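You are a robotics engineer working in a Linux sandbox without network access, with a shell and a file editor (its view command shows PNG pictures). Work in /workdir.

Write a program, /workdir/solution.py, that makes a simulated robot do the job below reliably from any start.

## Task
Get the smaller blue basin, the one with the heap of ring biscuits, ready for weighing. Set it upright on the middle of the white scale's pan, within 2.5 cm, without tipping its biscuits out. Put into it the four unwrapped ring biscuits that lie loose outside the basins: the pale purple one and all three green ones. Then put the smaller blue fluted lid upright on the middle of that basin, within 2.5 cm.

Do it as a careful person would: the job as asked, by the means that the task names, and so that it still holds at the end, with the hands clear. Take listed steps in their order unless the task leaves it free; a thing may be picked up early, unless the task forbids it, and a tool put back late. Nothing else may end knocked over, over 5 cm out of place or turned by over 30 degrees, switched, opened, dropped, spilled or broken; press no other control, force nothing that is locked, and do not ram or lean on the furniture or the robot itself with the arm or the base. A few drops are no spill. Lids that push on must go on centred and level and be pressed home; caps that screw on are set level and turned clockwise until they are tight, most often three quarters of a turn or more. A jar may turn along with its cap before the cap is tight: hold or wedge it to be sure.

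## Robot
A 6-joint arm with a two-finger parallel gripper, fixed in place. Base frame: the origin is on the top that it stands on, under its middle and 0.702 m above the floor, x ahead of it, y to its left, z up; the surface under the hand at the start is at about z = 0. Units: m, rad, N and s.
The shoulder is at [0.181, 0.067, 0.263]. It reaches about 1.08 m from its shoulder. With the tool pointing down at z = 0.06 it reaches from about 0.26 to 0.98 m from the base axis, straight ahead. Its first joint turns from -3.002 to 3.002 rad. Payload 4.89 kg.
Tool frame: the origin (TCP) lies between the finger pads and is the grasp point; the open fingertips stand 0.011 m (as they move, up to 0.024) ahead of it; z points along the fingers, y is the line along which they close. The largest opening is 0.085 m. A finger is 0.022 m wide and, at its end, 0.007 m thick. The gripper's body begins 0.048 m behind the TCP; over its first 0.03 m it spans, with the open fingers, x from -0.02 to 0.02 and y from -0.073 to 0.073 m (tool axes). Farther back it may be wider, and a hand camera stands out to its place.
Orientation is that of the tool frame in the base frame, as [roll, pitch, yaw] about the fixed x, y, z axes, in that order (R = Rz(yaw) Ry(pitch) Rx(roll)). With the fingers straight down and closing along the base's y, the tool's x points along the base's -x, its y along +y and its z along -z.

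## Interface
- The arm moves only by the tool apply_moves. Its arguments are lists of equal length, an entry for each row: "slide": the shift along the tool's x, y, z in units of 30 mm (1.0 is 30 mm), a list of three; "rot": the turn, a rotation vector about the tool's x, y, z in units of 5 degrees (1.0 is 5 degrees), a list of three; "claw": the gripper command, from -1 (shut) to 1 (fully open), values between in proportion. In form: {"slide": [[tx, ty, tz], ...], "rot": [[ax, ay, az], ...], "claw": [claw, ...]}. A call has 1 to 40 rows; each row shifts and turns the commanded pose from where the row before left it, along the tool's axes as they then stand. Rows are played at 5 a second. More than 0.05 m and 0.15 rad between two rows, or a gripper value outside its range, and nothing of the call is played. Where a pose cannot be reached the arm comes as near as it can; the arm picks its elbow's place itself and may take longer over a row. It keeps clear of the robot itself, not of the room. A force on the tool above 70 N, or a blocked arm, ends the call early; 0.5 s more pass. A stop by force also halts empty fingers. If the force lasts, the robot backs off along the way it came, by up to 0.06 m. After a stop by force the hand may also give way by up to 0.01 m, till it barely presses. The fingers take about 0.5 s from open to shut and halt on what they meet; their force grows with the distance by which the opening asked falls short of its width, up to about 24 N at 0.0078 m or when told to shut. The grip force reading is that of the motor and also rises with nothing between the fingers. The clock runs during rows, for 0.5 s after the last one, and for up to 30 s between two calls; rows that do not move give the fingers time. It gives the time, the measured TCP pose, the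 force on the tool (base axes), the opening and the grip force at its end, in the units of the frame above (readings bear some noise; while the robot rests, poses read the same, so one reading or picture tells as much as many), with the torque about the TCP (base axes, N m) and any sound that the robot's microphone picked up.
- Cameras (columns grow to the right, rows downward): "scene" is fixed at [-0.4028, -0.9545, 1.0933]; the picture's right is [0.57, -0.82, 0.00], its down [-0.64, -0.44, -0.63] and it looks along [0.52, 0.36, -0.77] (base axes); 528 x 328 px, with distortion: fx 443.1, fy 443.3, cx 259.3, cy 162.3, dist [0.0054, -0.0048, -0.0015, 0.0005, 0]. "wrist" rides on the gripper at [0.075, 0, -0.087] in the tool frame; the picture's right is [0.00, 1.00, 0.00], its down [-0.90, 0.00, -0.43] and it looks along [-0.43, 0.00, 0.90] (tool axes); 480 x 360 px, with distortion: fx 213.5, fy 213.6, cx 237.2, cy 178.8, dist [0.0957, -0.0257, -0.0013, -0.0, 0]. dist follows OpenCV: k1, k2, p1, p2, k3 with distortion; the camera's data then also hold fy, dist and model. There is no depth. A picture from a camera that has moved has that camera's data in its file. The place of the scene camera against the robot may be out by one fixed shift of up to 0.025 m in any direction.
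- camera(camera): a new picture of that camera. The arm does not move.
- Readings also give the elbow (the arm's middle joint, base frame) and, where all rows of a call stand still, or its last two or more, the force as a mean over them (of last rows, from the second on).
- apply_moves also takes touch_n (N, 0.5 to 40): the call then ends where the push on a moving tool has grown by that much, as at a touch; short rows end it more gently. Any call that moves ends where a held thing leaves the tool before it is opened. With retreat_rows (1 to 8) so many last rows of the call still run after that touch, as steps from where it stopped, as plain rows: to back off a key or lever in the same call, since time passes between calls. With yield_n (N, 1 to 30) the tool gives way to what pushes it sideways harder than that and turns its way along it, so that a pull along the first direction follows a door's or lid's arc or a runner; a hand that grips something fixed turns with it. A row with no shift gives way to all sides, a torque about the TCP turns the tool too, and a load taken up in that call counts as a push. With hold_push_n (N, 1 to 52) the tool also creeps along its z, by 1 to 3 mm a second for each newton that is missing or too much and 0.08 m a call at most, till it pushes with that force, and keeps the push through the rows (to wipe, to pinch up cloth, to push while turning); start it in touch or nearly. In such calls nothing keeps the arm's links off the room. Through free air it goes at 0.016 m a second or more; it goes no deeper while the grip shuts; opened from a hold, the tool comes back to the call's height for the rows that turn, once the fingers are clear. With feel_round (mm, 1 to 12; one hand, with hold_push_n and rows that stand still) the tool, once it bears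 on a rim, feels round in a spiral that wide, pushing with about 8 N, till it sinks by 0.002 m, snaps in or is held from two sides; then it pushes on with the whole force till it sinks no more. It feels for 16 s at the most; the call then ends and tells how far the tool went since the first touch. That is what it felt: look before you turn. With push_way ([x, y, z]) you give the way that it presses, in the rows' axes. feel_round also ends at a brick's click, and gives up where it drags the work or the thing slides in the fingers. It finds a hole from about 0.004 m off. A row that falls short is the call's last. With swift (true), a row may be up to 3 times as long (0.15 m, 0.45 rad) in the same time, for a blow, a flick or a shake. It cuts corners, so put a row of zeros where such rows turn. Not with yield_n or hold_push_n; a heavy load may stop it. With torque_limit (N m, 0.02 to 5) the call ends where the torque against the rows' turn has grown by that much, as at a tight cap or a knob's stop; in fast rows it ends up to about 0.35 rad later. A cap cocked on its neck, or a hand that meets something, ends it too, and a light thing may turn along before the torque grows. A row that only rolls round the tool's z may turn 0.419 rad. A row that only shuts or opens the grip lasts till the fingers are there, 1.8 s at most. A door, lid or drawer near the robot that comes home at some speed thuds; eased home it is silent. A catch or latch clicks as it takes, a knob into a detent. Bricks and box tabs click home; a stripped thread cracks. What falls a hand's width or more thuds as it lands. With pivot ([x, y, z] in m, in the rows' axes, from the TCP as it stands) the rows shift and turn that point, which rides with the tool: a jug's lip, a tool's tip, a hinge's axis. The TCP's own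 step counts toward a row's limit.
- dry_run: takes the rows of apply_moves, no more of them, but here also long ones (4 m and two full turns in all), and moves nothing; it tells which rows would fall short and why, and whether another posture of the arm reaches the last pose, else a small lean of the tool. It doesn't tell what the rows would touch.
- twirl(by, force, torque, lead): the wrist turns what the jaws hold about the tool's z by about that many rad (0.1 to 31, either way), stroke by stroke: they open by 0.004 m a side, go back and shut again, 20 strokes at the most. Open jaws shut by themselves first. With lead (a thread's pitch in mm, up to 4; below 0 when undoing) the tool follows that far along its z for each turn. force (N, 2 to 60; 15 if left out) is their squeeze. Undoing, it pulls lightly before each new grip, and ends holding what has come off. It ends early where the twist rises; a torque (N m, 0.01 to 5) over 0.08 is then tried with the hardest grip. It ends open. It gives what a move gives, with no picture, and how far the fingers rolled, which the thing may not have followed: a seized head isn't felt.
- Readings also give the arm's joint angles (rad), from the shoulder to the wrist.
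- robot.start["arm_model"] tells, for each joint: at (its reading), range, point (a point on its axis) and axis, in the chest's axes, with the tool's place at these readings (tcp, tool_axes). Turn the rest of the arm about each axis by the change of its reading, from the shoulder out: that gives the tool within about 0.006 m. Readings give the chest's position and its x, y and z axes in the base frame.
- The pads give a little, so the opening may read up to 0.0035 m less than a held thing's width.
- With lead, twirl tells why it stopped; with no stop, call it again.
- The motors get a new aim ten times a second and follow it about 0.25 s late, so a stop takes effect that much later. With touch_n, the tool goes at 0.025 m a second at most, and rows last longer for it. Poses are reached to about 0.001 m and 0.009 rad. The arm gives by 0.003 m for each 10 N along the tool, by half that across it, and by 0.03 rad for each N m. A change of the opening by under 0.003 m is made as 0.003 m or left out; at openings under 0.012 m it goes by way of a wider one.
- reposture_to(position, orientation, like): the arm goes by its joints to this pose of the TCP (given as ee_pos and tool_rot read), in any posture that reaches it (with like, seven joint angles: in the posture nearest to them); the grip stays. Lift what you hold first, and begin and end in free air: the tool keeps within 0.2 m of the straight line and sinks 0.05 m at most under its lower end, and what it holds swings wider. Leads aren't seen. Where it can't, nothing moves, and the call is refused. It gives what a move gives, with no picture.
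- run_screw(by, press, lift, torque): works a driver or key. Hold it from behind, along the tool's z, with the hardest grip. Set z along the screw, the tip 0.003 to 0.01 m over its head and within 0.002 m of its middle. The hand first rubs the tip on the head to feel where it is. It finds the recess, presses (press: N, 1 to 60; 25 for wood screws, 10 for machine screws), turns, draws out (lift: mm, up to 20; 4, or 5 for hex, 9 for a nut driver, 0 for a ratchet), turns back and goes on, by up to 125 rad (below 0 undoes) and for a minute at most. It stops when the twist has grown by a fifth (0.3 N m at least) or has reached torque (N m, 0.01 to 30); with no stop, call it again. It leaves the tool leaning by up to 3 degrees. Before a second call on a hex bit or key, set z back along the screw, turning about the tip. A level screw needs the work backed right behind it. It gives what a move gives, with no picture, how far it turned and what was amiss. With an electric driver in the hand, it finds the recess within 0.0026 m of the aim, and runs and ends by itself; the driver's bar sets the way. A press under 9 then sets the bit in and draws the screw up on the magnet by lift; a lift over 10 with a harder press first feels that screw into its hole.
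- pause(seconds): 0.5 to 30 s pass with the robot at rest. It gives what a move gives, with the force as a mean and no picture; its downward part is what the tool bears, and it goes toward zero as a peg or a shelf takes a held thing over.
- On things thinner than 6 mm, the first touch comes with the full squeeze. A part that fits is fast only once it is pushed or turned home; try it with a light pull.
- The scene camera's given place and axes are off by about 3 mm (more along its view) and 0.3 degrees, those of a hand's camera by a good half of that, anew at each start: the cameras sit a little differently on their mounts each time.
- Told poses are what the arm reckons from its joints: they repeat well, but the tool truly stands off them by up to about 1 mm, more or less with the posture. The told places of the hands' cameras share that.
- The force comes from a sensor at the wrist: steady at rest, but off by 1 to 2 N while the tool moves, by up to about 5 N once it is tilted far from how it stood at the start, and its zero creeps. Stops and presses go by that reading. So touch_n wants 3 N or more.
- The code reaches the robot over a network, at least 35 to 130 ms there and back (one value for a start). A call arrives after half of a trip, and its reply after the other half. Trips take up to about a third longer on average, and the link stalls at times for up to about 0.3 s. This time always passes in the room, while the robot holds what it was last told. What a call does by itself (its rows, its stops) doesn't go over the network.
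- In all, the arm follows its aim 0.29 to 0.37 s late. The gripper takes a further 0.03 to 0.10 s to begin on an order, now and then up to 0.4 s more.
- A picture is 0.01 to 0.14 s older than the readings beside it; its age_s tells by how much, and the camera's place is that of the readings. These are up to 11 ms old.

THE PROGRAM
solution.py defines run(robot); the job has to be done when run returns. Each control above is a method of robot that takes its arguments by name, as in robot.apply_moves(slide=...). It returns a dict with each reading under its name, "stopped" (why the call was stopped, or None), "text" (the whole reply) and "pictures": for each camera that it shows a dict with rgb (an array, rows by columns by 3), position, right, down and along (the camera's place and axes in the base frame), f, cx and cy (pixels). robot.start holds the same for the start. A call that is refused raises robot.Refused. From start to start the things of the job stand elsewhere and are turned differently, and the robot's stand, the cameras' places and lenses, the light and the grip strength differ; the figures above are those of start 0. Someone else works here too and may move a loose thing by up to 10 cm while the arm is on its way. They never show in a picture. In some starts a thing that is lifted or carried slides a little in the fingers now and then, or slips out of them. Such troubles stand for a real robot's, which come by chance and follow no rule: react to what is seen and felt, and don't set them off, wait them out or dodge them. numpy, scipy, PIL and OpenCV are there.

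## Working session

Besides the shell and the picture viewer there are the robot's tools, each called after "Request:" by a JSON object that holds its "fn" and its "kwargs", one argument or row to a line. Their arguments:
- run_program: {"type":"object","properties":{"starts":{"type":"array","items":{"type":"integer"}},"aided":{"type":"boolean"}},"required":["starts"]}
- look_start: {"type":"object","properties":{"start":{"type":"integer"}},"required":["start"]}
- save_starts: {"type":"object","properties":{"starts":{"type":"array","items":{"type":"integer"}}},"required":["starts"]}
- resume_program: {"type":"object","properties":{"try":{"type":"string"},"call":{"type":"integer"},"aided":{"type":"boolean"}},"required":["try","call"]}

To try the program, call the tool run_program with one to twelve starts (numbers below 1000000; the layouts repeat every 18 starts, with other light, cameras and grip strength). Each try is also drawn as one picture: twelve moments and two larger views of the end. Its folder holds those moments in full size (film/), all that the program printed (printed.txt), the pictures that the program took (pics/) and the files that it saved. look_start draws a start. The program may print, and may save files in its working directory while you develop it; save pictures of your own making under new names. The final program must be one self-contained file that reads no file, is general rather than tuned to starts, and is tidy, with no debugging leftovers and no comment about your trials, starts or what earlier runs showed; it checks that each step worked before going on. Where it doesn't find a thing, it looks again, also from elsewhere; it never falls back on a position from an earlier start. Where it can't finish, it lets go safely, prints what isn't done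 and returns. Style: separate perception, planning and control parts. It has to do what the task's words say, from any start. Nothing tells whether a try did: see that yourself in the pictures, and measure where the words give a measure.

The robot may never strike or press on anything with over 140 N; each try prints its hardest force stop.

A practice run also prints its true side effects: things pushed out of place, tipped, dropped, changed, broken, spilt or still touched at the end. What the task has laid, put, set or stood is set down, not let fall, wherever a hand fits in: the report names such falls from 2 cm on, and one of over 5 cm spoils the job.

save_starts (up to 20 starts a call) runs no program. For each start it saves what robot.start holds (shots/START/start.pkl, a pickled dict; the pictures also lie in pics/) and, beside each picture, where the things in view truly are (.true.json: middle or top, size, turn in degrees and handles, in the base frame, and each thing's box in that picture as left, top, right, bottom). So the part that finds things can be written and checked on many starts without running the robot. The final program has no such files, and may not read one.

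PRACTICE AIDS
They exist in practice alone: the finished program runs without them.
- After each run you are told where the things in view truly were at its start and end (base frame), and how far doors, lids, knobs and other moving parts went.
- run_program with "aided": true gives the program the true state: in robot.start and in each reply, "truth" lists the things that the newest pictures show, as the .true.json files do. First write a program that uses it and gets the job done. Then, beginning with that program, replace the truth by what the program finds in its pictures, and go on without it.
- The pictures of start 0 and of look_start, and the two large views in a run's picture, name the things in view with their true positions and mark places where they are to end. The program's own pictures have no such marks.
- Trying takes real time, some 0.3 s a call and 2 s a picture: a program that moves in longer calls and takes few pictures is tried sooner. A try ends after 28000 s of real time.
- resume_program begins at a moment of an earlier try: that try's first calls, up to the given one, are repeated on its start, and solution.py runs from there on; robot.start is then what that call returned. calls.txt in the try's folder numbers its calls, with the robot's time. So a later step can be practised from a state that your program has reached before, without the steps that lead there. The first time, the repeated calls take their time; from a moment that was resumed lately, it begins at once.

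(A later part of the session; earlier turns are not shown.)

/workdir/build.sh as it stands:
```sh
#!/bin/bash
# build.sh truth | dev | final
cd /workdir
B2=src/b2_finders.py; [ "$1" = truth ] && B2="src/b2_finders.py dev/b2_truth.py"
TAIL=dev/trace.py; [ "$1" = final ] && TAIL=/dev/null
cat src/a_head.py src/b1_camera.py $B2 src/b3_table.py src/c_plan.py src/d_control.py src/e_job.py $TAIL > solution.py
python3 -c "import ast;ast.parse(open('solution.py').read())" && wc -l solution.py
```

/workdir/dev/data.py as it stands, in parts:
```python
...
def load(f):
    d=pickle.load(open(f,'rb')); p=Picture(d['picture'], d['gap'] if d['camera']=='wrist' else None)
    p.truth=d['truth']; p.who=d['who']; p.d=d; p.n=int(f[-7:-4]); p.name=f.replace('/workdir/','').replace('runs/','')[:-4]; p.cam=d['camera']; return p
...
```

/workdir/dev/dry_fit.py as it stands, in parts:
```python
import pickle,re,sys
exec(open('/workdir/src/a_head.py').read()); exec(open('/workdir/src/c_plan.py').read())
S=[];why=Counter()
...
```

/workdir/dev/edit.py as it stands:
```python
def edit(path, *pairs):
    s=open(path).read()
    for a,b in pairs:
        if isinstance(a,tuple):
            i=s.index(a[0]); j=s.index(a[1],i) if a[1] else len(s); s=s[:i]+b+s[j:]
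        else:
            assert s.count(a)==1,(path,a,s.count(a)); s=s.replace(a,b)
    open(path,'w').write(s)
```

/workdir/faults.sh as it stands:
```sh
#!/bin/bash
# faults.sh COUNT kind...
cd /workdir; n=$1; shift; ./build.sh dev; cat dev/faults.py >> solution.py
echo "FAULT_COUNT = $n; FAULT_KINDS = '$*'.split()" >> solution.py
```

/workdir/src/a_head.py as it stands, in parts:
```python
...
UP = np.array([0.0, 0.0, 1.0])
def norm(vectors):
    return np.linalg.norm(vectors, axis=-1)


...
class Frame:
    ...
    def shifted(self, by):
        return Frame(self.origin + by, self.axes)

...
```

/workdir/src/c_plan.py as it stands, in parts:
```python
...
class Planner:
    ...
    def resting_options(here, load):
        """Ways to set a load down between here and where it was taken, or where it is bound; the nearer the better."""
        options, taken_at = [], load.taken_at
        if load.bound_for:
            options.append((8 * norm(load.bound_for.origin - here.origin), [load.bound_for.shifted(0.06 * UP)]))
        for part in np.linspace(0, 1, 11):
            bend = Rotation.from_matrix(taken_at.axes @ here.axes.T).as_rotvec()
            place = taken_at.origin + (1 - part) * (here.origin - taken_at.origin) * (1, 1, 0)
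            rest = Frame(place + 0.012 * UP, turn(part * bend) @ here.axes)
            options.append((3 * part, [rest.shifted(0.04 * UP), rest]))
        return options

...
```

```bash
cd /workdir && cat src/a_head.py src/b3_table.py
```

```text
"""Set the small basin on the scale, put the four loose ring biscuits into it and lid it.

The file has five parts: geometry and the things' shapes, perception (what the pictures
show), planning (where the hand may go), control (moving the arm) and the job itself.
Lengths are in metres, angles in radians and places in the robot's base frame.
"""
import copy
from collections import Counter
from dataclasses import dataclass

import cv2
import numpy as np
from scipy import ndimage
from scipy.optimize import least_squares
from scipy.spatial import cKDTree
from scipy.spatial.transform import Rotation


class Unfinished(Exception):
    """The job cannot be carried on."""


class Setback(Exception):
    """A step went wrong in a way that a new look and another attempt may mend."""


class NoWay(Setback):
    """None of a step's poses can be reached clear of the room."""


class Bump(Setback):
    """The arm was stopped where the air was taken to be free."""


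# ======================================================================================
# Geometry and the things' shapes
# ======================================================================================

UP = np.array([0.0, 0.0, 1.0])


def norm(vectors):
    return np.linalg.norm(vectors, axis=-1)


def wrapped(angle, period=2 * np.pi):
    """The angle brought into half a period on either side of zero."""
    return (angle + period / 2) % period - period / 2


def heading(angle):
    """Level unit vectors that point along the angles."""
    return np.stack([np.cos(angle), np.sin(angle), np.zeros_like(angle)], axis=-1)


def turn(vector):
    """The matrices of rotation vectors."""
    vector = np.asarray(vector, float)
    return Rotation.from_rotvec(vector.reshape(-1, 3)).as_matrix().reshape(vector.shape + (3,))


@dataclass(frozen=True)
class Frame:
    """A place with axes (the matrix's columns): of a thing's foot, or of the tool."""
    origin: np.ndarray
    axes: np.ndarray

    @classmethod
    def level(cls, origin, yaw):
        return cls(np.array(origin, float), turn(yaw * UP))

    @property
    def yaw(self):
        return np.arctan2(self.axes[1, 0], self.axes[0, 0])

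    @property
    def tilt(self):
        return np.arccos(min(1.0, abs(self.axes[2, 2])))

    def place(self, points):
        """Points of this frame, in the outer frame."""
        return np.asarray(points, float) @ self.axes.T + self.origin

    def local(self, points):
        """Points of the outer frame, in this frame."""
        return (np.asarray(points, float) - self.origin) @ self.axes

    def __matmul__(self, inner):
        return Frame(self.place(inner.origin), self.axes @ inner.axes)

    def inverse(self):
        return Frame(self.local(np.zeros(3)), self.axes.T)

    def shifted(self, by):
        return Frame(self.origin + by, self.axes)

    def backed_off(self, distance):
        """The frame moved against its own z: for the tool, away from its work."""
        return self.shifted(-distance * self.axes[:, 2])

    def levelled(self):
        return Frame.level(self.origin, self.yaw)


HALF_TURN = Frame.level(np.zeros(3), np.pi)


def is_near(frame, other, within):
    """Whether there is a frame, and it lies within a distance of another as seen from above."""
    return frame is not None and norm((frame.origin - other.origin)[:2]) < within


def hand_frame(origin, yaw, pitch=0.0, roll=0.0):
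    """The tool pointing down with its x along yaw, then turned about its own y and x."""
    axes = turn(yaw * UP) @ np.diag([1.0, -1.0, -1.0]) @ turn([0, pitch, 0]) @ turn([roll, 0, 0])
    return Frame(np.array(origin, float), axes)


def box_outline(half_x, half_y, corner, spacing=0.005):
    """Points round a rectangle with rounded corners, anticlockwise."""
    arc = np.linspace(0, np.pi / 2, 12)
    parts = [heading(arc + k * np.pi / 2)[:, :2] * corner
             + np.multiply(signs, (half_x - corner, half_y - corner))
             for k, signs in enumerate([(1, 1), (-1, 1), (-1, -1), (1, -1)])]
    return evenly_spaced(np.vstack(parts), spacing)


def evenly_spaced(corners, spacing=0.005):
    """Points at even steps round a closed polygon."""
    loop = np.vstack([corners, corners[:1]])
    along = np.concatenate([[0], np.cumsum(norm(np.diff(loop, axis=0)))])
    steps = np.linspace(0, along[-1], int(along[-1] / spacing), endpoint=False)
    return np.column_stack([np.interp(steps, along, loop[:, k]) for k in range(2)])


def mirrored(quarter):
    """The closed polygon whose first quarter is given, anticlockwise."""
    half = np.vstack([quarter, np.multiply(quarter, (-1, 1))[::-1]])
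    return np.vstack([half, -half])


def outside_box(points, halves):
    """How far points lie outside a rectangle round the origin; below zero within it."""
    return (np.abs(np.asarray(points)[..., :2]) - halves).max(axis=-1)


def distance_from_stretch(points, first, last):
    """How far points lie from the straight stretch between two places, as seen from above."""
    offsets, stretch = (points - first)[:, :2], (last - first)[:2]
    return norm(offsets - np.clip(offsets @ stretch / (stretch @ stretch), 0, 1)[:, None] * stretch)


def at_height(points, z):
    return np.column_stack([points, np.full(len(points), z)])


@dataclass(frozen=True, eq=False)
class Shape:
    """A flat-footed thing in its own frame: origin under its middle, y along its length."""
    name: str
    outline: np.ndarray     # the edge seen from above
    edge_z: float           # the height of that edge
    shell: np.ndarray       # points all over its surface

    @property
    def halves(self):
        return np.abs(self.outline).max(axis=0)

    def edge(self, frame):
        """The outline of the thing that stands at a frame."""
        return frame.place(at_height(self.outline, self.edge_z))


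TABLE_Z = 0.003                         # between the bare top and the cloths on it

BASIN_RIM_Z = 0.068
BASIN_LEDGE_Z = 0.061                   # the lid rests on this step inside the rim
BASIN_FLOOR_Z = 0.003
BASIN_FLOOR = (0.049, 0.073)            # half widths, as are the next two
BASIN_MOUTH = (0.057, 0.086)
BASIN_RECESS = (0.0655, 0.095)
BASIN_PINCH = np.array([0.0627, 0.0, 0.0542])       # the TCP when a long wall is held
BASIN_PINCH_LEAN = np.radians(35)                   # it brings the outer fingertip under the flange
BASIN_PINCH_WIDTH = 0.015
BASIN_OUTLINE = evenly_spaced(mirrored([
    (0.0805, 0.0), (0.0805, 0.083), (0.078, 0.094), (0.071, 0.103), (0.060, 0.109),
    (0.045, 0.116), (0.025, 0.120), (0.005, 0.1215)]))
BASIN = Shape("basin", BASIN_OUTLINE, 0.067, np.vstack(
    [at_height(BASIN_OUTLINE, BASIN_RIM_Z), at_height(box_outline(*BASIN_RECESS, 0.014), BASIN_RIM_Z)]
    + [at_height(box_outline(*np.add(BASIN_FLOOR, np.subtract(BASIN_MOUTH, BASIN_FLOOR) * part), 0.012),
                 BASIN_LEDGE_Z * part) for part in np.linspace(0, 1, 8)]))

LID_KNOB_Z = 0.043                      # the top of the knob
LID_DOME_Z = 0.028                      # the top of the dome round the knob
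LID_KNOB_WIDTH = 0.026
LID = Shape("lid", box_outline(0.064, 0.094, 0.012), 0.002, np.vstack(
    [at_height(box_outline(0.064 * part, 0.094 * part, 0.012 * part), z)
     for part, z in [(1.0, 0.0), (0.88, 0.015), (0.7, 0.025), (0.45, LID_DOME_Z), (0.15, LID_KNOB_Z)]]))

PAN_Z = 0.043                           # the pan's height over the table
SCALE_OUTLINE = evenly_spaced(np.vstack([
    heading(np.linspace(0, np.pi, 24))[:, :2] * (0.0817, 0.0687) + (0.0, 0.0253),
    [(-0.078, -0.115), (-0.075, -0.122), (-0.068, -0.125), (0.068, -0.125), (0.075, -0.122), (0.078, -0.115)]]))
SCALE = Shape("scale", SCALE_OUTLINE, -0.018, np.vstack(        # its origin is the middle of the pan's top
    [at_height(SCALE_OUTLINE * part, z) for part, z in [(1.0, -0.018), (0.9, 0.0), (0.6, 0.0), (0.3, 0.0)]]))

RING_RADIUS = 0.018
RING_HEIGHT = 0.015
RING_WIDTHS = {"green": 0.0363, "purple": 0.0336}       # between the pads
RING = Shape("ring biscuit", heading(np.arange(12) * np.pi / 6)[:, :2] * RING_RADIUS, RING_HEIGHT / 2, np.vstack(
    [heading(np.arange(24) * np.pi / 12) * radius + z * UP
     for radius, z in [(0.012, 0.0), (RING_RADIUS, RING_HEIGHT / 2), (0.012, RING_HEIGHT)]]))

CAMERA_PLACE = np.array([0.075, 0.0, -0.087])       # in the tool frame
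CAMERA_SLANT = np.arcsin(0.43)                      # of its view, toward the fingers
WIDEST_OPENING = 0.085


def fingertip_reach(opening):
    """How far the fingertips stand ahead of the TCP; they swing forward as they shut."""
    return np.sqrt(0.05715 ** 2 - (opening / 2 - 0.0049) ** 2) - 0.032


class Table:
    """What is known of the table: its relief, the frames of the job's things and the rings."""

    def __init__(self):
        self.relief = Relief()
        self.heap = Heap()
        self.places = {}
        self.checked = set()        # the things seen from near by, and not touched since
        self.rings = []
        self.passed_over = []       # where rings lie that a close look showed to be wrapped
        self.laid_in = Counter()    # the rings set down in the basin, by colour
        self.fallen_near = Counter()    # and those that fell so near it that they may be in it
        self.bumps = []             # points on what the arm may have met unseen

    def rest_of(self, picture, border):
        """A picture but for the known things."""
        return picture.without([frame.place(shape.shell) for shape, frame in self.places.items()], border)

    def absorb(self, picture, points, noise):
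        """Add stereo points to the relief, but none of the known things, whose gloss misleads."""
        clear = self.rest_of(picture, 6).shows(points)
        self.relief.absorb(points[clear], noise[clear])
        self._wipe_known_things()

    def note(self, shape, frame):
        self.places[shape] = frame
        self.checked.discard(shape)
        self._wipe_known_things()

    def note_rings(self, found, pictures):
        """Record the rings found; those that should have shown in the pictures and didn't grow doubtful."""
        kept = [old for old in self.rings if all(old.distance(new.frame.origin) > 0.035 for new in found)]
        for ring in kept:
            ring.doubt += 0.25 * all(picture.shows(ring.frame.origin) for picture in pictures)
        self.rings = kept + found
        self._wipe_known_things()

    def note_ring_let_go(self, colour, frame, fell):
        beyond_mouth = self.beyond_mouth(frame.origin)
        if beyond_mouth > 0:
            self.rings.append(Ring(frame, colour, doubt=0.0))
        if fell:
            self.fallen_near[colour] += int(beyond_mouth < 0.1)
        else:
            self.laid_in[colour] += int(beyond_mouth < 0)

    def likely_rings(self, colours, most_doubt=2.0):
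        """The recorded rings of these colours that may be unwrapped, the likeliest first."""
        rings = [ring for ring in self.rings if ring.colour in colours and ring.doubt < most_doubt
                 and all(ring.distance(place) > 0.03 for place in self.passed_over)]
        return sorted(rings, key=lambda ring: ring.doubt)

    def solids(self, *without):
        """Points on the recorded things, but for those given."""
        shells = [frame.place(shape.shell) for shape, frame in self.places.items() if shape not in without]
        shells += [ring.frame.place(RING.shell) for ring in self.rings if ring.bare and ring not in without]
        if BASIN in self.places and self.heap not in without:
            shells.append(self.places[BASIN].place(self.heap.relief.surface_points()))
        return shells + self.bumps

    def ground_under(self, point):
        """The height at which a thing that falls from a point is likely to come to rest."""
        scale = self.places.get(SCALE)
        return scale.origin[2] if is_near(scale, Frame.level(point, 0.0), SCALE.halves[0]) else TABLE_Z

    def beyond_mouth(self, point):
        """How far a point lies outside the basin's mouth; below zero within it."""
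        return outside_box(self.places[BASIN].local(point), BASIN_MOUTH) if BASIN in self.places else np.inf

    def _wipe_known_things(self):
        for shape, frame in self.places.items():
            self.relief.wipe(shape.edge(frame), 0.01, below=np.inf)
        for ring in self.rings:
            if ring.bare:
                self.relief.wipe(RING.edge(ring.frame), 0.01, below=ring.frame.origin[2] + 0.05)
```

```bash
cd /workdir && cat src/b1_camera.py src/b2_finders.py; cat dev/faults.py
```

```text
# ======================================================================================
# Perception
# ======================================================================================

class Picture:
    """One picture with its camera. For the hand camera, give the fingers' opening too."""

    def __init__(self, data, finger_gap=None):
        self.rgb = np.asarray(data["rgb"])
        self.height, self.width = self.rgb.shape[:2]
        left, _, right = np.linalg.svd(np.column_stack([data["right"], data["down"], data["along"]]))
        self.camera = Frame(np.array(data["position"], float), left @ right)
        self.focal = np.array([data["f"], data.get("fy", data["f"])], float)
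        self.centre = np.array([data["cx"], data["cy"]], float)
        self.distortion = np.array(data.get("dist", np.zeros(5)), float)
        self.free = np.pad(np.ones((self.height - 4, self.width - 4), np.uint8), 2)
        if finger_gap is not None:
            self._hide_gripper(finger_gap)

    def _hide_gripper(self, gap):
        sine, cosine = np.sin(CAMERA_SLANT), np.cos(CAMERA_SLANT)
        mount = Frame(CAMERA_PLACE, np.array([[0, -cosine, -sine], [1, 0, 0], [0, -sine, cosine]]))
        pad, tip = gap / 2, fingertip_reach(gap)
        slices = [(0.011, pad, pad + 0.008, tip), (0.011, pad, pad + 0.010, tip - 0.036),
                  (0.020, pad - 0.003, pad + 0.034, tip - 0.046), (0.020, 0.008, 0.075, -0.062)]
        corners = [[(sx * x, y, z) for sx in (1, -1) for y in (inner, outer)] for x, inner, outer, z in slices]
        parts = [corners[k] + corners[k + 1] for k in range(3)]
        parts.append([(x, y, z) for x in (0.021, -0.02) for y in (0, 0.03) for z in (-0.046, -0.07)])
        tool = self.camera @ mount.inverse()
        for part in parts:
            for side in (1, -1):
                self.free &= 1 - self._silhouette(tool.place(np.multiply(part, (1, side, 1))), 5)

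    def without(self, bodies, border):
        """This picture, leaving out of account what convex bodies cover and some pixels round them."""
        picture = copy.copy(self)
        for points in bodies:
            picture.free = picture.free & (1 - self._silhouette(points, border))
        return picture

    def _pixels(self, flat):
        k1, k2, p1, p2, k3 = self.distortion
        x, y = flat[..., 0], flat[..., 1]
        r2 = np.minimum(x * x + y * y, 2.5)
        gain = 1 + r2 * (k1 + r2 * (k2 + r2 * k3))
        bent = np.stack([x * gain + 2 * p1 * x * y + p2 * (r2 + 2 * x * x),
                         y * gain + 2 * p2 * x * y + p1 * (r2 + 2 * y * y)], axis=-1)
        return bent * self.focal + self.centre

    def project(self, points):
        """The pixels of points; those behind the camera land far outside the picture."""
        seen = self.camera.local(points)
        pixels = self._pixels(seen[..., :2] / np.maximum(seen[..., 2:], 1e-6))
        return np.where(seen[..., 2:] > 0.01, pixels, -1e4).clip(-1e4, 1e4)

    def sample(self, image, pixels):
        """An image of this picture's size, read at an array (rows by columns by 2) of pixels."""
        if not pixels.size:
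            return np.zeros(pixels.shape[:2] + image.shape[2:])
        return cv2.remap(image, pixels.astype(np.float32), None, cv2.INTER_LINEAR)

    def shows(self, points):
        """Which points lie in the picture and not behind the gripper."""
        return self.read(self.free, points) > 0

    def _silhouette(self, points, border):
        mask = np.zeros_like(self.free)
        ahead = points[self.camera.local(points)[:, 2] > 0.01]
        if len(ahead):
            hull = cv2.convexHull(self.project(ahead).round().astype(np.int32))
            cv2.polylines(cv2.fillConvexPoly(mask, hull, 1), [hull], True, 1, 2 * border + 1)
        return mask

    def read(self, image, points):
        """An image of this picture's size, read where points show."""
        x, y = np.moveaxis(self.project(points).round().astype(int), -1, 0)
        return image[y.clip(0, self.height - 1), x.clip(0, self.width - 1)]

    def view_middle(self):
        """The point of the table in the middle of the picture."""
        return self.camera.backed_off(self.camera.origin[2] / self.camera.axes[2, 2]).origin


def stereo_points(first, second):
    """Surface points seen in two pictures taken side by side, with the noise of their depth."""
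    if (second.camera.origin - first.camera.origin) @ first.camera.axes[:, 0] < 0:
        first, second = second, first
    baseline = second.camera.origin - first.camera.origin
    across = baseline / norm(baseline)
    below = np.cross(first.camera.axes[:, 2], across)
    below /= norm(below)
    focal, span = first.focal[0], 96
    columns, rows = np.meshgrid(np.arange(first.width) - first.width / 2,
                                np.arange(first.height) - first.height / 2)
    rays = (np.stack([columns, rows, np.full_like(rows, focal)], axis=-1) / focal
            @ np.array([across, below, np.cross(across, below)]))
    images, usable = [], []
    for picture in (first, second):
        pixels = picture.project(picture.camera.origin + rays)
        images.append(cv2.copyMakeBorder(picture.sample(picture.rgb, pixels), 0, 0, span, 0, cv2.BORDER_CONSTANT))
        usable.append(cv2.erode(picture.sample(picture.free, pixels), np.ones((7, 7), np.uint8)) > 0)
    matcher = cv2.StereoSGBM_create(0, span, 7, P1=8 * 147, P2=48 * 147, disp12MaxDiff=1, preFilterCap=31,
                                    uniquenessRatio=12, speckleWindowSize=120, speckleRange=1,
                                    mode=cv2.STEREO_SGBM_MODE_HH)
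    shift = matcher.compute(*images)[:, span:] / 16
    partner = np.round(np.arange(first.width) - shift).astype(int)
    good = ((shift > 6) & (shift < span - 3) & usable[0] & (partner >= 0)
            & np.take_along_axis(usable[1], partner.clip(0, first.width - 1), axis=1))
    depth = focal * norm(baseline) / shift[good]
    return first.camera.origin + rays[good] * depth[:, None], 0.25 * depth / shift[good]


class Relief:
    """A grid of the heights of what stands on the table, made from stereo pairs."""
    CELL = 0.005
    REACH = 1.3
    MOST_NOISE = 0.012
    FURNITURE_Z = 0.15      # what is taller than this is taken to stay where it is

    def __init__(self):
        size = int(2 * self.REACH / self.CELL)
        self.heights = np.zeros((size, size))
        self.noise = np.full((size, size), np.inf)

    def _cells(self, points):
        cells = ((np.asarray(points)[..., :2] + self.REACH) / self.CELL).astype(int)
        return tuple(np.moveaxis(cells.clip(0, len(self.heights) - 1), -1, 0))

    def _furniture(self):
        return ndimage.binary_opening(self.heights > self.FURNITURE_Z, np.ones((3, 3)))

    def _uncharted(self):
        return ndimage.binary_opening(np.isinf(self.noise), np.ones((5, 5)))

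    def _places(self, mask):
        return (np.argwhere(mask) + 0.5) * self.CELL - self.REACH

    @staticmethod
    def _despeckled(tops):
        """Heights without those that too few of their neighbours bear out, which come of false matches."""
        tops = np.minimum(tops, ndimage.rank_filter(tops, -4, size=3) + 0.005)
        tops[tops <= 0.005] = 0
        support = ndimage.rank_filter(tops, -16, size=9)
        return np.where(tops > support + 0.03, support, tops)

    def absorb(self, points, noise):
        keep = (points[:, 2] > -0.04) & (points[:, 2] < 0.4) & (noise < self.MOST_NOISE)
        cells = self._cells(points[keep])
        tops, spread = np.full_like(self.heights, -1), np.zeros_like(self.heights)
        np.maximum.at(tops, cells, points[keep, 2])
        np.maximum.at(spread, cells, noise[keep])
        seen = tops > -1
        tops[tops < 0.009 + 2.5 * spread] = 0
        tops = self._despeckled(tops)
        sharper = seen & (spread < 0.7 * self.noise) & ~ndimage.binary_dilation(self._furniture(), iterations=3)
        self.heights = np.where(sharper, tops, np.maximum(self.heights, tops))
        self.noise[seen] = np.minimum(self.noise, spread)[seen]

    def distrust(self):
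        """Let the next pictures overrule those so far."""
        self.noise *= 2

    def wipe(self, outline, border, below):
        """Forget what stood within a border round an outline and was lower than a height."""
        mask = np.zeros(self.heights.shape, np.uint8)
        hull = cv2.convexHull(np.column_stack(self._cells(outline)[::-1]).astype(np.int32))
        cv2.fillConvexPoly(mask, hull, 1)
        cv2.polylines(mask, [hull], True, 1, 2 * round(border / self.CELL) + 1)
        self.heights[(mask > 0) & (self.heights < below)] = 0
        self.noise[(mask > 0) & np.isinf(self.noise)] = self.MOST_NOISE

    def height_at(self, points):
        return self.heights[self._cells(points)]

    def furniture_frontier(self):
        """Points on tall things beyond which the table has not been seen."""
        frontier = self._furniture() & ndimage.binary_dilation(self._uncharted(), iterations=2)
        return at_height(self._places(frontier), self.FURNITURE_Z)

    def crowding(self, points):
        """For each point, the share of its neighbourhood that is not known to be bare table."""
        around = np.asarray(points)[:, None] + heading(np.arange(8) * np.pi / 4)[:, :2] * 0.03
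        cells = self._cells(around)
        return ((self.heights[cells] > 0) | np.isinf(self.noise[cells])).mean(axis=1)

    def padded(self):
        """This relief with its things taken to go on into unseen cells, and the tall ones farther."""
        relief = copy.copy(self)
        tall = ndimage.maximum_filter(self.heights * self._furniture(), 33) * self._uncharted()
        relief.heights = np.maximum(tall, np.where(np.isinf(self.noise), ndimage.maximum_filter(self.heights, 9),
                                                   self.heights))
        return relief

    def surface_points(self):
        """Points on the cells' tops and down their free sides."""
        raised = self.heights > 0
        places, tops = self._places(raised), self.heights[raised]
        feet = ndimage.minimum_filter(self.heights, 3)[raised]
        return np.vstack([np.column_stack([places, tops - drop])[tops - drop >= feet]
                          for drop in np.arange(0, 0.4, 0.01)])


def ramp(values, low, high):
    """Zero up to low, one from high on, and in proportion between them."""
    return np.clip((values - low) / (high - low), 0, 1)


def blur(image, sigma):
    return cv2.GaussianBlur(image.astype(np.float32), (0, 0), sigma)


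def plastic_blue(rgb):
    """How much colours are like the basin's and lid's, gloss included; the sheet's blue is deeper."""
    red, green, blue = np.moveaxis(rgb + 1, -1, 0)
    matt = ramp(green / blue, 0.44, 0.52) * ramp(1 - red / blue, 0.2, 0.35) * ramp(blue, 35, 55)
    return np.maximum(matt * ramp(blue / green, 1.0, 1.1), ramp(green, 170, 200) * ramp(blue / red, 1.0, 1.1))


def plain_white(rgb):
    """How much colours are like the pan's, in the light or in the shade."""
    least, most = rgb.min(axis=-1), rgb.max(axis=-1) + 1
    return ramp(least / most, 0.62, 0.74) * ramp(least, 25, 45)


class TopView:
    """A picture redrawn as seen from straight over a plane, on a grid round the plane's origin."""

    def __init__(self, picture, plane, reach, cell):
        self.plane, self.cell, self.middle = plane, cell, int(reach / cell)
        steps = np.arange(-self.middle, self.middle + 1) * cell
        self.points = plane.place(np.stack(np.broadcast_arrays(steps[:, None], steps, 0.0), axis=-1))
        fineness = cell * picture.focal[0] / norm(plane.origin - picture.camera.origin)
        self.rgb = picture.sample(blur(picture.rgb, max(0.3, 0.4 * fineness)), picture.project(self.points))
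        self.seen = ndimage.binary_erosion(picture.shows(self.points)).astype(np.float32)

    def gather(self, image, offsets, weights=1.0):
        """For each cell, the weighted mean of an image at offsets in the plane from that cell."""
        cells = np.round(offsets[:, :2] / self.cell).astype(int)
        half = np.abs(cells).max()
        kernel = np.zeros((2 * half + 1, 2 * half + 1), np.float32)
        np.add.at(kernel, tuple((cells + half).T), weights / len(cells))
        return cv2.filter2D(image.astype(np.float32), -1, kernel, borderType=cv2.BORDER_CONSTANT)


def edge_directions(rgb, sigma):
    """The cosine and sine of twice the direction across edges, fading to zero where there is none."""
    levels = np.log(blur(rgb, sigma) + 15)
    first, second = np.gradient(levels, axis=(0, 1))
    a, b, c = (blur(product.sum(axis=-1), sigma) for product in (first * first, second * second, first * second))
    return np.stack([a - b, 2 * c], axis=-1) / (a + b + 0.012 ** 2)[..., None]


class Finder:
    """Finds a thing by its outline and colour: roughly in a top view, then by fitting its edges."""
    GOOD_MATCH = 0.6
    SURE_MATCH = 0.8

    def __init__(self, shape, colour, face, profile, period, levels, play=1.0):
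        self.shape = shape
        self.colour = colour
        self.face = face            # points at the outline's height where that colour shows
        self.period = period        # the turn after which the thing looks the same
        self.levels = levels        # heights that its origin is likely to have
        self.leeway = np.array([0.02, 0.02, 0.002 * play, 0.01 * play, 0.01 * play, 0.2])   # of shift and turn
        self.contours = np.array([at_height(shape.outline * part, z) for part, z in [(1, shape.edge_z), *profile]])
        along = np.roll(shape.outline, -1, axis=0) - np.roll(shape.outline, 1, axis=0)
        self.facing = np.arctan2(-along[:, 0], along[:, 1])

    def confirm(self, pictures, guess, reach=0.02, least_seen=0.15):
        """The thing's frame within some reach of a guess, or None; a part of it in view will do."""
        guess = guess.levelled()
        roughs = self._rough_frames(pictures[0], guess, reach, 0.002, np.radians(np.arange(-16, 17, 2)))
        frames = [self._fit(pictures, rough) for rough in [guess, *roughs]]
        scores = [self._match(pictures, frame, least_seen) - 3 * norm(frame.origin - guess.origin) for frame in frames]
        best = frames[np.argmax(scores)]
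        return best if self._match(pictures, best, least_seen) > self.GOOD_MATCH else None

    def search(self, pictures, guess=None):
        """The frame of the thing if it is well in view, near a guess or, on a surer match, far from it; or None."""
        frame = guess and self.confirm(pictures, guess, 0.04, 0.6)
        best = self._match(pictures, frame, 0.6) if frame else self.GOOD_MATCH
        for level in self.levels:
            if best > self.SURE_MATCH:
                break
            plane = Frame.level(pictures[0].view_middle() + level * UP, 0.0)
            for rough in self._rough_frames(pictures[0], plane, 0.7, 0.005, np.arange(0, self.period, np.radians(5))):
                fitted = self._fit(pictures, rough)
                match = self._match(pictures, fitted, 0.6)
                if match > best and (match > self.SURE_MATCH or guess is None or is_near(fitted, guess, 0.15)):
                    best, frame = match, fitted
        return frame

    def _rough_frames(self, picture, plane, reach, cell, yaws):
        """The best few frames in a plane, within some reach of its origin and turned by one of the yaws."""
        size = norm(self.shape.outline).max()
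        view = TopView(picture, plane.backed_off(-self.shape.edge_z), reach + size, cell)
        directions = edge_directions(view.rgb, 0.7) * view.seen[..., None]
        colour = self.colour(view.rgb) * view.seen
        scores = []
        for yaw in yaws:
            turned = Frame.level(np.zeros(3), yaw)
            edge, face = self.shape.edge(turned), turned.place(at_height(self.face, 0.0))
            twice = 2 * (yaw + self.facing)
            agreement = (view.gather(directions[..., 0], edge, np.cos(twice))
                         + view.gather(directions[..., 1], edge, np.sin(twice)))
            share = view.gather(colour, face) / (view.gather(view.seen, face) + 0.01)
            scores.append(agreement / (view.gather(view.seen, edge) + 0.2) * share ** 3)
        scores = np.array(scores) * (norm(view.points - view.plane.origin) < reach)
        peaks = np.argwhere((scores == ndimage.maximum_filter(scores, 5)) & (scores > max(0.2, 0.7 * scores.max())))
        peaks = sorted(peaks, key=lambda peak: -scores[tuple(peak)])[:3]
        return [plane @ Frame.level([(i - view.middle) * cell, (j - view.middle) * cell, 0], yaws[k])
                for k, i, j in peaks]

    def _silhouette(self, picture, frame):
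        """The thing's own points that bound it in a picture and are in view, their pixels, and the way out."""
        pixels = picture.project(frame.place(self.contours))
        along = np.roll(pixels[0], -1, axis=0) - np.roll(pixels[0], 1, axis=0)
        outward = along[:, ::-1] * (-1, 1) / (norm(along)[:, None] + 1e-9)
        outermost = np.sum(pixels * outward, axis=-1).argmax(axis=0), np.arange(len(outward))
        in_view = picture.shows(frame.place(self.contours[outermost]))
        return self.contours[outermost][in_view], pixels[outermost][in_view], outward[in_view]

    def _fit(self, pictures, rough):
        """Move a frame till its outline lies on the pictures' edges, and no more than that needs."""
        def moved(change):
            return rough @ Frame(change[:3], turn(change[3:]))

        def misfit(change, targets):
            gaps = [np.sum((picture.project(moved(change).place(points)) - pixels) * outward, axis=1)
                    for picture, points, pixels, outward in targets]
            return np.concatenate(gaps + [change / self.leeway / 3] * 9)

        change = np.zeros(6)
        for span in (0.007, 0.004, 0.002):
            targets = [(picture, *self._edges_near(picture, moved(change), span)) for picture in pictures]
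            change = least_squares(misfit, change, args=(targets,), loss="soft_l1", f_scale=0.5, max_nfev=12,
                                   x_scale=(1, 1, 1, 10, 10, 10)).x
        frame = moved(change)
        return frame.levelled() if frame.tilt < np.radians(3) else frame

    def _edges_near(self, picture, frame, span):
        """The silhouette, with each pixel moved onto the likeliest edge within a span of it."""
        points, pixels, outward = self._silhouette(picture, frame)
        reach = max(2.0, span * picture.focal[0] / norm(frame.origin - picture.camera.origin))
        offsets = np.arange(-reach - 3, reach + 1.1, 0.25)
        profiles = picture.sample(blur(picture.rgb, 0.7), pixels[:, None] + offsets[:, None] * outward[:, None])
        steps = profiles[:, 12:-4] - profiles[:, 8:-8]
        strength = np.sqrt(norm(steps)) * (0.2 + self.colour(profiles[:, :-16]))
        best = offsets[10:-6][(strength * np.exp(-0.5 * (offsets[10:-6] / reach) ** 2)).argmax(axis=1)]
        return points, pixels + best[:, None] * outward, outward

    def _match(self, pictures, frame, least_seen):
        """From zero to one, how well the pictures show the thing at a frame."""
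        agreements, colours = [], []
        for picture in pictures:
            _, pixels, outward = self._silhouette(picture, frame)
            directions = picture.sample(edge_directions(picture.rgb, 0.8), pixels[:, None])[:, 0]
            twice = 2 * np.arctan2(outward[:, 0], outward[:, 1])
            agreements += list(np.sum(directions * heading(twice)[:, :2], axis=1))
            face = frame.place(at_height(self.face, self.shape.edge_z))
            colours += list(self.colour(picture.read(picture.rgb, face[picture.shows(face)]).astype(float)))
        if len(agreements) < least_seen * len(pictures) * len(self.facing) or not colours:
            return 0.0
        return np.mean(agreements) * np.mean(colours) ** 3


FINDERS = {
    BASIN: Finder(BASIN, plastic_blue, BASIN_OUTLINE * 0.92, [], np.pi, (0.0, PAN_Z, 0.02)),
    LID: Finder(LID, plastic_blue, np.vstack([LID.outline[::3] * part for part in (0.85, 0.6, 0.35)]),
                [(0.88, 0.015), (0.7, 0.025)], np.pi, (0.006, PAN_Z + BASIN_LEDGE_Z, 0.03, 0.055, 0.08)),
    SCALE: Finder(SCALE, plain_white, box_outline(0.048, 0.055, 0.02) + (0.0, 0.008),
                  [(0.97, -0.010), (0.94, -0.030)], 2 * np.pi, (PAN_Z,), play=0.02)}


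@dataclass(eq=False)
class Ring:
    """A ring biscuit as seen; a doubt under one says that it is unwrapped."""
    frame: Frame
    colour: str
    doubt: float
    width: float = RING_WIDTHS["green"]

    @property
    def bare(self):
        return self.doubt < 1

    def distance(self, place):
        return norm((self.frame.origin - place)[:2])


def paleness(rgb):
    return np.log(rgb.min(axis=-1) + 20.0)


def pale_spots(picture, height):
    """The places at a height where something of a ring's size is paler than most of what is round it."""
    plane = Frame.level(picture.view_middle() + height * UP, 0.0)
    view = TopView(picture, plane, min(0.8, 2.2 * picture.camera.origin[2]), 0.002)
    pale = paleness(view.rgb)
    steps = [(view.gather(pale, np.vstack([sector * 0.010, sector * 0.013])) - view.gather(pale, sector * 0.024))
             * (view.gather(view.seen, sector * 0.024) > 0.99)
             for sector in heading(np.arange(24) * np.pi / 12).reshape(8, 3, 3)]
    score = np.sort(steps, axis=0)[2] * view.seen
    return view.points[(score == ndimage.maximum_filter(score, 11)) & (score > 0.3)]


class Spokes:
    """A picture read along level spokes from the middle of a pale spot, to tell what lies there."""
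    ANGLES = np.arange(32) * np.pi / 16
    RADII = np.arange(0, 0.0451, 0.0005)

    def __init__(self, picture, spot):
        self.middle = spot
        image = blur(picture.rgb, 0.3)
        for _ in range(3):
            points = self.middle + heading(self.ANGLES)[:, None] * self.RADII[:, None]
            self.rgb, self.seen = picture.sample(image, picture.project(points)), picture.shows(points)
            self.whole = self.seen[:, self._band(0.012, 0.027)].all(axis=1)
            shift_x, shift_y, self.radius = self._fit_outline()
            self.middle = self.middle + (shift_x, shift_y, 0)
        self.sight = (self.middle - picture.camera.origin) / (self.middle - picture.camera.origin)[2]
        self.pale = paleness(self.rgb)
        self.body = self.pale[:, self._band(0.008, 0.013)].mean(axis=1)
        self.hole = np.median(self.body) - self.pale[:, self._band(0, 0.005)].min()
        self.tint = np.log(np.median(self.rgb[:, self._band(0.008, 0.014)], axis=(0, 1)) + 1)

    def _band(self, inner, outer):
        return (self.RADII >= inner) & (self.RADII <= outer)

    def _fit_outline(self):
        """The shift of the middle and the radius of the slight oval at which the paleness ends."""
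        fall = -ndimage.gaussian_filter1d(self.rgb.min(axis=-1), 2, axis=1, order=1)
        edges = self.RADII[(fall * np.exp(-0.5 * ((self.RADII - RING_RADIUS) / 0.007) ** 2)).argmax(axis=1)]
        waves = np.column_stack([heading(self.ANGLES)[:, :2], np.ones(32), heading(2 * self.ANGLES)[:, :2]])
        stiffness, fit = np.diag([0.01, 0.01, 0.01, 4, 4]), np.array([0, 0, RING_RADIUS, 0, 0])
        for _ in range(6):
            weighted = waves.T * self.whole / np.hypot(1, (waves @ fit - edges) / 0.0007)
            fit = np.linalg.solve(weighted @ waves + stiffness, weighted @ edges)
        return fit[:3]

    @property
    def is_ring(self):
        """Whether this is an evenly pale thing of a ring's size with a hole."""
        return (self.whole.mean() > 0.6 and abs(self.radius - RING_RADIUS) < 0.004 and self.hole > 0.25
                and np.ptp(np.percentile(self.body[self.whole], [10, 90])) < 0.6 and np.ptp(self.tint) < 0.4)

    @property
    def colour(self):
        red, green, blue = self.tint
        return "green" if green - (red + blue) / 2 > 0.02 else "purple"

    @property
    def width(self):
        """Too narrow a grip would crush a ring, so for the smaller width colour and outline must agree."""
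        return RING_WIDTHS[self.colour] if self.radius < RING_RADIUS else max(RING_WIDTHS.values())

    @property
    def doubt(self):
        """Film lightens a ring's hole, glints round it, and there pales the table against the ring and the rest."""
        pale = self.pale - np.median(self.body)
        streaks = ndimage.white_tophat(np.exp(pale), size=(3, 1), mode="wrap")
        glints = np.percentile(streaks[self.whole][:, self._band(0.022, 0.034)].max(axis=1), 75)
        skirt = pale[self.whole][:, self._band(0.022, 0.027)].mean(axis=1)
        table = np.where(self.seen, pale, np.inf)[self.whole][:, self._band(0.0265, 0.045)].min(axis=1)
        return 2.1 - 0.85 * self.hole + 6.3 * glints + 1.3 * (np.median(skirt) + np.median(skirt - table))


def find_rings(pictures, level=TABLE_Z):
    """The rings in one picture, taken to lie at a level, or in a pair, which tells their own."""
    rings = []
    for spot in pale_spots(pictures[0], level + RING.edge_z):
        first = Spokes(pictures[0], spot)
        if not first.is_ring:
            continue
        middle = first.middle
        if len(pictures) > 1 and (second := Spokes(pictures[1], middle)).is_ring:
            parting = first.sight - second.sight
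            rise = (second.middle - first.middle) @ parting / (parting @ parting)
            middle = middle + first.sight * rise
        rings.append(Ring(Frame.level(middle - RING.edge_z * UP, 0.0), first.colour, first.doubt, first.width))
    return rings


class Heap:
    """The relief of the biscuits in the basin, in the basin's frame."""

    def __init__(self):
        self.relief = Relief()

    @classmethod
    def seen(cls, basin, picture, points, noise):
        heap, local = cls(), basin.local(points)
        red, _, blue = picture.read(picture.rgb, points).T
        biscuit = (outside_box(local, BASIN_MOUTH) < 0) & (local[:, 2] < BASIN_RIM_Z + 0.02) & (red > 0.62 * blue)
        heap.relief.absorb(local[biscuit], noise[biscuit])
        return heap


# ---- fault injection (development only) ----
_run2 = run
def run(robot):
    rng = np.random.default_rng(int(np.asarray(robot.start['pictures']['wrist']['rgb']).sum()))
    KINDS = FAULT_KINDS
    plan = {k: True for k in rng.choice(KINDS, min(FAULT_COUNT, len(KINDS)), replace=False)}
    ring_no = {'slip': rng.integers(4), 'move': rng.integers(4)}; count = Counter()
    _print('faults', [str(k) for k in plan])
    def away():
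        return rng.uniform(0.03, 0.1) * heading(np.array(rng.uniform(0, 6.28)))
    def fire(kind, text=''):
        if plan.get(kind):
            plan[kind] = False; LOG.append(f'PRINT FAULT {kind} {text}'); return True
    sb, tr, pl, carry = Handler.set_basin_on_scale, Handler.take_ring, Handler.put_lid_on_basin, Arm.carry
    def shift(self, shape, kind):
        d = away()
        if fire(kind, np.round(d, 3)): self.table.places[shape] = self.table.places[shape].shifted(d)
    def set_basin_on_scale(self):
        shift(self, BASIN, 'move_basin'); shift(self, SCALE, 'move_scale'); sb(self)
    def take_ring(self, ring):
        count['ring'] += 1; d = away()
        if count['ring'] > ring_no['move'] and fire('move_ring', np.round(d, 3)): ring.frame = ring.frame.shifted(d)
        tr(self, ring)
    def put_lid_on_basin(self):
        shift(self, LID, 'move_lid'); pl(self)
    def carry_(self, path, step):
        w = self.held_width; kind = 'slip_basin' if w < 0.02 else 'slip_lid' if w < 0.03 else 'slip_ring'
        if len(path) > 12 and kind == 'slip_basin' and plan.get('sag_basin'):
            k = int(rng.integers(len(path) - 9, len(path) + 1)); carry(self, path[:k], step)
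            fire('sag_basin', f'{k}/{len(path)} at {np.round(self.frame.origin,3)}')
            asked, self.held_width = self.opening, None
            self._set_fingers(w - 0.0005)
            self.held_width = w; self._set_fingers(asked)
            return carry(self, np.vstack([self.line(), path[k - 1:]]), step)
        if len(path) > 4 and plan.get(kind) and (kind != 'slip_ring' or count['ring'] > ring_no['slip']):
            k = int(rng.integers(2, len(path) + 1)); carry(self, path[:k], step)
            fire(kind, f'{k}/{len(path)} at {np.round(self.frame.origin,3)}')
            asked, self.held_width = self.opening, None
            self._set_fingers(w + 0.012); self._set_fingers(w + 0.012)
            if kind == 'slip_basin': self.go(self.frame.backed_off(0.02))
            self.held_width = w; self._set_fingers(asked)
            return carry(self, np.vstack([self.line(), path[k - 1:]]), step)
        carry(self, path, step)
    Handler.set_basin_on_scale, Handler.take_ring, Handler.put_lid_on_basin, Arm.carry = set_basin_on_scale, take_ring, put_lid_on_basin, carry_
    _run2(robot)
```

```bash
cd /workdir && python3 - <<'E'
import sys; sys.path.insert(0,'dev')
from edit import edit
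edit('src/c_plan.py', ("""            options.append((8 * norm(load.bound_for.origin - here.origin), [load.bound_for.shifted(0.06 * UP)]))
""", """            over = load.bound_for.shifted(0.06 * UP)
            options.append((8 * norm(load.bound_for.origin - here.origin), [over, over]))
"""))
E
./faults.sh 1 sag_basin
```

```text
1771 solution.py
```

Request:
{"fn": "run_program", "kwargs": {
  "starts": [161,162,163],
  "aided": true
}}

```text
start 161: the program ran to its end; ended at 411 s after 286 calls; force stops 0; side effects: none; picture: runs/055_start161/film.png
truly, at the start (base frame, m): small serving basin middle [0.414, -0.442, 0.034], turned 135.0 degrees; scale pan top [0.195, -0.836, 0.043], turned 16.0 degrees; ring biscuit middle [0.526, -0.502, 0.007], turned 136.0 degrees; ring biscuit middle [0.687, -0.593, 0.008], turned 130.0 degrees; ring biscuit middle [0.004, -0.689, 0.014], turned 103.0 degrees; ring biscuit middle [0.472, -0.569, 0.008], turned -54.0 degrees; small fluted lid middle [0.371, -0.766, 0.028], turned 132.0 degrees; ring biscuit middle [0.455, -0.439, 0.025], turned 81.0 degrees; ring biscuit middle [0.384, -0.439, 0.026], turned -145.0 degrees; ring biscuit middle [0.412, -0.465, 0.03], turned 149.0 degrees; ring biscuit middle [0.464, -0.424, 0.011], turned 129.0 degrees; ring biscuit middle [0.43, -0.45, 0.017], turned -118.0 degrees; ring biscuit middle [0.404, -0.433, 0.011], turned -74.0 degrees; ring biscuit middle [0.37, -0.448, 0.011], turned 32.0 degrees; ring biscuit middle [0.352, -0.462, 0.019], turned -38.0 degrees; ring biscuit middle [0.396, -0.488, 0.011], turned -28.0 degrees
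truly, at the end (base frame, m): small serving basin middle [0.188, -0.836, 0.077], turned 17.0 degrees; small fluted lid middle [0.19, -0.834, 0.125], turned -164.0 degrees; scale tare key middle [0.27, -0.909, 0.033], slid to -0.0 (shut 0.0, open 0.002); digital scale middle [0.199, -0.851, 0.024], turned 16.0 degrees; wallet flap middle [0.044, -0.843, 0.026], turned to -0.0 degrees (shut 0.0, open 175.0); paper receipt middle [0.042, -0.812, 0.019], its own corners [[0.083, -0.794, 0.019], [0.052, -0.769, 0.019], [0.001, -0.83, 0.019], [0.031, -0.856, 0.019]], 100% lying open; leather wallet middle [0.04, -0.846, 0.013], turned 132.0 degrees; ring biscuit packet middle [0.069, -0.96, 0.015], turned 144.0 degrees; ring biscuit packet middle [0.081, -1.001, 0.026], turned -171.0 degrees; phone neck holder middle [0.211, -1.109, 0.015], turned 135.0 degrees; ring biscuit packet middle [0.019, -0.962, 0.023], turned -172.0 degrees; four-ring packet middle [0.444, -0.654, 0.012], turned 131.0 degrees; full carrier bag middle [0.554, -0.685, 0.029], turned 123.0 degrees; ring biscuit packet middle [0.035, -1.127, 0.015], turned 149.0 degrees
truly, parts that move: wallet flap turns from 0 (shut) to 175 (open) degrees: -0 at the start, -0 to -0 on the way, -0 at the end; scale power key slides from 0 (shut) to 2 (open) mm: -0 at the start, -0 to -0 on the way, -0 at the end; scale tare key slides from 0 (shut) to 2 (open) mm: -0 at the start, -0 to -0 on the way, -0 at the end
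faults ['sag_basin']
Looking again, as what is held has slid in the fingers.
Looking again, as there is no clear way for the arm.
Looking again, as there is no clear way for the arm.
Looking again, as there is no clear way for the arm.
Looking again, as there is no clear way for the arm.
The job is done.
calls 286 time 410.7 cpu 45.1

start 162: the program ran to its end; ended at 343 s after 229 calls; force stops 0; side effects: none; picture: runs/055_start162/film.png
truly, at the start (base frame, m): small serving basin middle [0.379, -0.406, 0.034], turned 135.0 degrees; scale pan top [0.16, -0.8, 0.043], turned 16.0 degrees; ring biscuit middle [0.578, -0.38, 0.007], turned -92.0 degrees; ring biscuit middle [0.674, -0.535, 0.008], turned -13.0 degrees; ring biscuit middle [0.187, -0.581, 0.014], turned 149.0 degrees; ring biscuit middle [0.478, -0.485, 0.008], turned 17.0 degrees; small fluted lid middle [0.335, -0.73, 0.028], turned 132.0 degrees; ring biscuit middle [0.428, -0.388, 0.011], turned 129.0 degrees; ring biscuit middle [0.42, -0.403, 0.025], turned 81.0 degrees; ring biscuit middle [0.369, -0.397, 0.011], turned -74.0 degrees; ring biscuit middle [0.349, -0.404, 0.026], turned -145.0 degrees; ring biscuit middle [0.394, -0.415, 0.017], turned -118.0 degrees; ring biscuit middle [0.376, -0.429, 0.03], turned 149.0 degrees
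truly, at the end (base frame, m): small serving basin middle [0.158, -0.803, 0.077], turned -164.0 degrees; small fluted lid middle [0.16, -0.804, 0.125], turned -163.0 degrees; scale tare key middle [0.235, -0.874, 0.033], slid to -0.0 (shut 0.0, open 0.002); digital scale middle [0.164, -0.815, 0.024], turned 16.0 degrees; scale power key middle [0.135, -0.902, 0.033], slid to -0.0 (shut 0.0, open 0.002); wallet flap middle [0.009, -0.807, 0.026], turned to -0.0 degrees (shut 0.0, open 175.0); rubber scrap middle [0.165, -0.637, 0.008], turned 135.0 degrees; paper receipt middle [0.007, -0.777, 0.019], its own corners [[0.048, -0.759, 0.019], [0.017, -0.733, 0.019], [-0.035, -0.795, 0.019], [-0.004, -0.82, 0.019]], 100% lying open; leather wallet middle [0.005, -0.81, 0.013], turned 132.0 degrees; ring biscuit packet middle [0.034, -0.925, 0.015], turned 144.0 degrees; ring biscuit packet middle [0.045, -0.965, 0.026], turned -171.0 degrees; phone neck holder middle [0.175, -1.073, 0.015], turned 135.0 degrees; ring biscuit packet middle [-0.016, -0.927, 0.023], turned -172.0 degrees; ring biscuit packet middle [-0.038, -0.892, 0.023], turned 173.0 degrees; four-ring packet middle [0.407, -0.62, 0.012], turned 131.0 degrees; ring biscuit packet middle [-0.029, -0.99, 0.029], turned 169.0 degrees
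truly, parts that move: scale tare key slides from 0 (shut) to 2 (open) mm: -0 at the start, -0 to -0 on the way, -0 at the end; scale power key slides from 0 (shut) to 2 (open) mm: -0 at the start, -0 to -0 on the way, -0 at the end; wallet flap turns from 0 (shut) to 175 (open) degrees: -0 at the start, -0 to -0 on the way, -0 at the end
faults ['sag_basin']
Looking again, as what is held has slid in the fingers.
While letting go, what is held touches something.
The job is done.
calls 229 time 342.6 cpu 33.2

start 163: the program ran to its end; ended at 344 s after 237 calls; force stops 0; side effects: none; picture: runs/055_start163/film.png
truly, at the start (base frame, m): small serving basin middle [0.343, -0.442, 0.034], turned 135.0 degrees; scale pan top [0.124, -0.836, 0.043], turned 16.0 degrees; ring biscuit middle [0.414, -0.537, 0.007], turned -92.0 degrees; ring biscuit middle [0.571, -0.539, 0.008], turned -64.0 degrees; ring biscuit middle [0.219, -0.559, 0.014], turned 93.0 degrees; ring biscuit middle [0.524, -0.469, 0.008], turned 112.0 degrees; small fluted lid middle [0.3, -0.766, 0.028], turned 132.0 degrees; ring biscuit middle [0.281, -0.462, 0.019], turned -38.0 degrees; rubber scrap middle [0.129, -0.673, 0.008], turned 135.0 degrees; ring biscuit middle [0.341, -0.465, 0.03], turned 149.0 degrees; ring biscuit middle [0.313, -0.439, 0.026], turned -145.0 degrees; ring biscuit middle [0.325, -0.488, 0.011], turned -28.0 degrees; ring biscuit middle [0.3, -0.448, 0.011], turned 32.0 degrees; crumpled film bag middle [0.06, -0.46, 0.008], its own corners [[0.051, -0.392, 0.008], [-0.004, -0.436, 0.009], [0.066, -0.522, 0.007], [0.12, -0.478, 0.007]], 100% lying open; ring biscuit middle [0.359, -0.45, 0.017], turned -118.0 degrees; ring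 biscuit middle [0.333, -0.433, 0.011], turned -74.0 degrees
truly, at the end (base frame, m): small serving basin middle [0.128, -0.838, 0.077], turned -164.0 degrees; small fluted lid middle [0.129, -0.836, 0.125], turned -164.0 degrees; digital scale middle [0.128, -0.851, 0.024], turned 16.0 degrees; wallet flap middle [-0.027, -0.843, 0.026], turned to -0.0 degrees (shut 0.0, open 175.0); paper receipt middle [-0.029, -0.812, 0.019], its own corners [[0.012, -0.794, 0.019], [-0.018, -0.769, 0.019], [-0.07, -0.83, 0.019], [-0.039, -0.856, 0.019]], 100% lying open; scale tare key middle [0.199, -0.909, 0.033], slid to -0.0 (shut 0.0, open 0.002); ring biscuit packet middle [-0.002, -0.96, 0.015], turned 144.0 degrees; rubber scrap middle [0.129, -0.673, 0.008], turned 135.0 degrees; ring biscuit packet middle [-0.073, -0.927, 0.023], turned 173.0 degrees; ring biscuit packet middle [0.01, -1.001, 0.026], turned -171.0 degrees; ring biscuit packet middle [-0.051, -0.962, 0.023], turned -172.0 degrees; four-ring packet middle [-0.111, -0.976, 0.03], turned 156.0 degrees; ring biscuit packet middle [-0.068, -1.036, 0.045], turned -128.0 degrees; ring biscuit packet middle [-0.064, -1.026, 0.029], turned 169.0 degrees; four-ring packet middle [-0.129, -0.944, 0.014], turned 133.0 degrees; four-ring packet middle [-0.081, -1.006, 0.014], turned 166.0 degrees
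truly, parts that move: scale tare key slides from 0 (shut) to 2 (open) mm: -0 at the start, -0 to -0 on the way, -0 at the end; scale power key slides from 0 (shut) to 2 (open) mm: -0 at the start, -0 to -0 on the way, -0 at the end; wallet flap turns from 0 (shut) to 175 (open) degrees: -0 at the start, -0 to -0 on the way, -0 at the end
faults ['sag_basin']
Looking again, as what is held touches something.
While letting go, what is held has slid in the fingers.
The job is done.
calls 237 time 343.7 cpu 35.4
```

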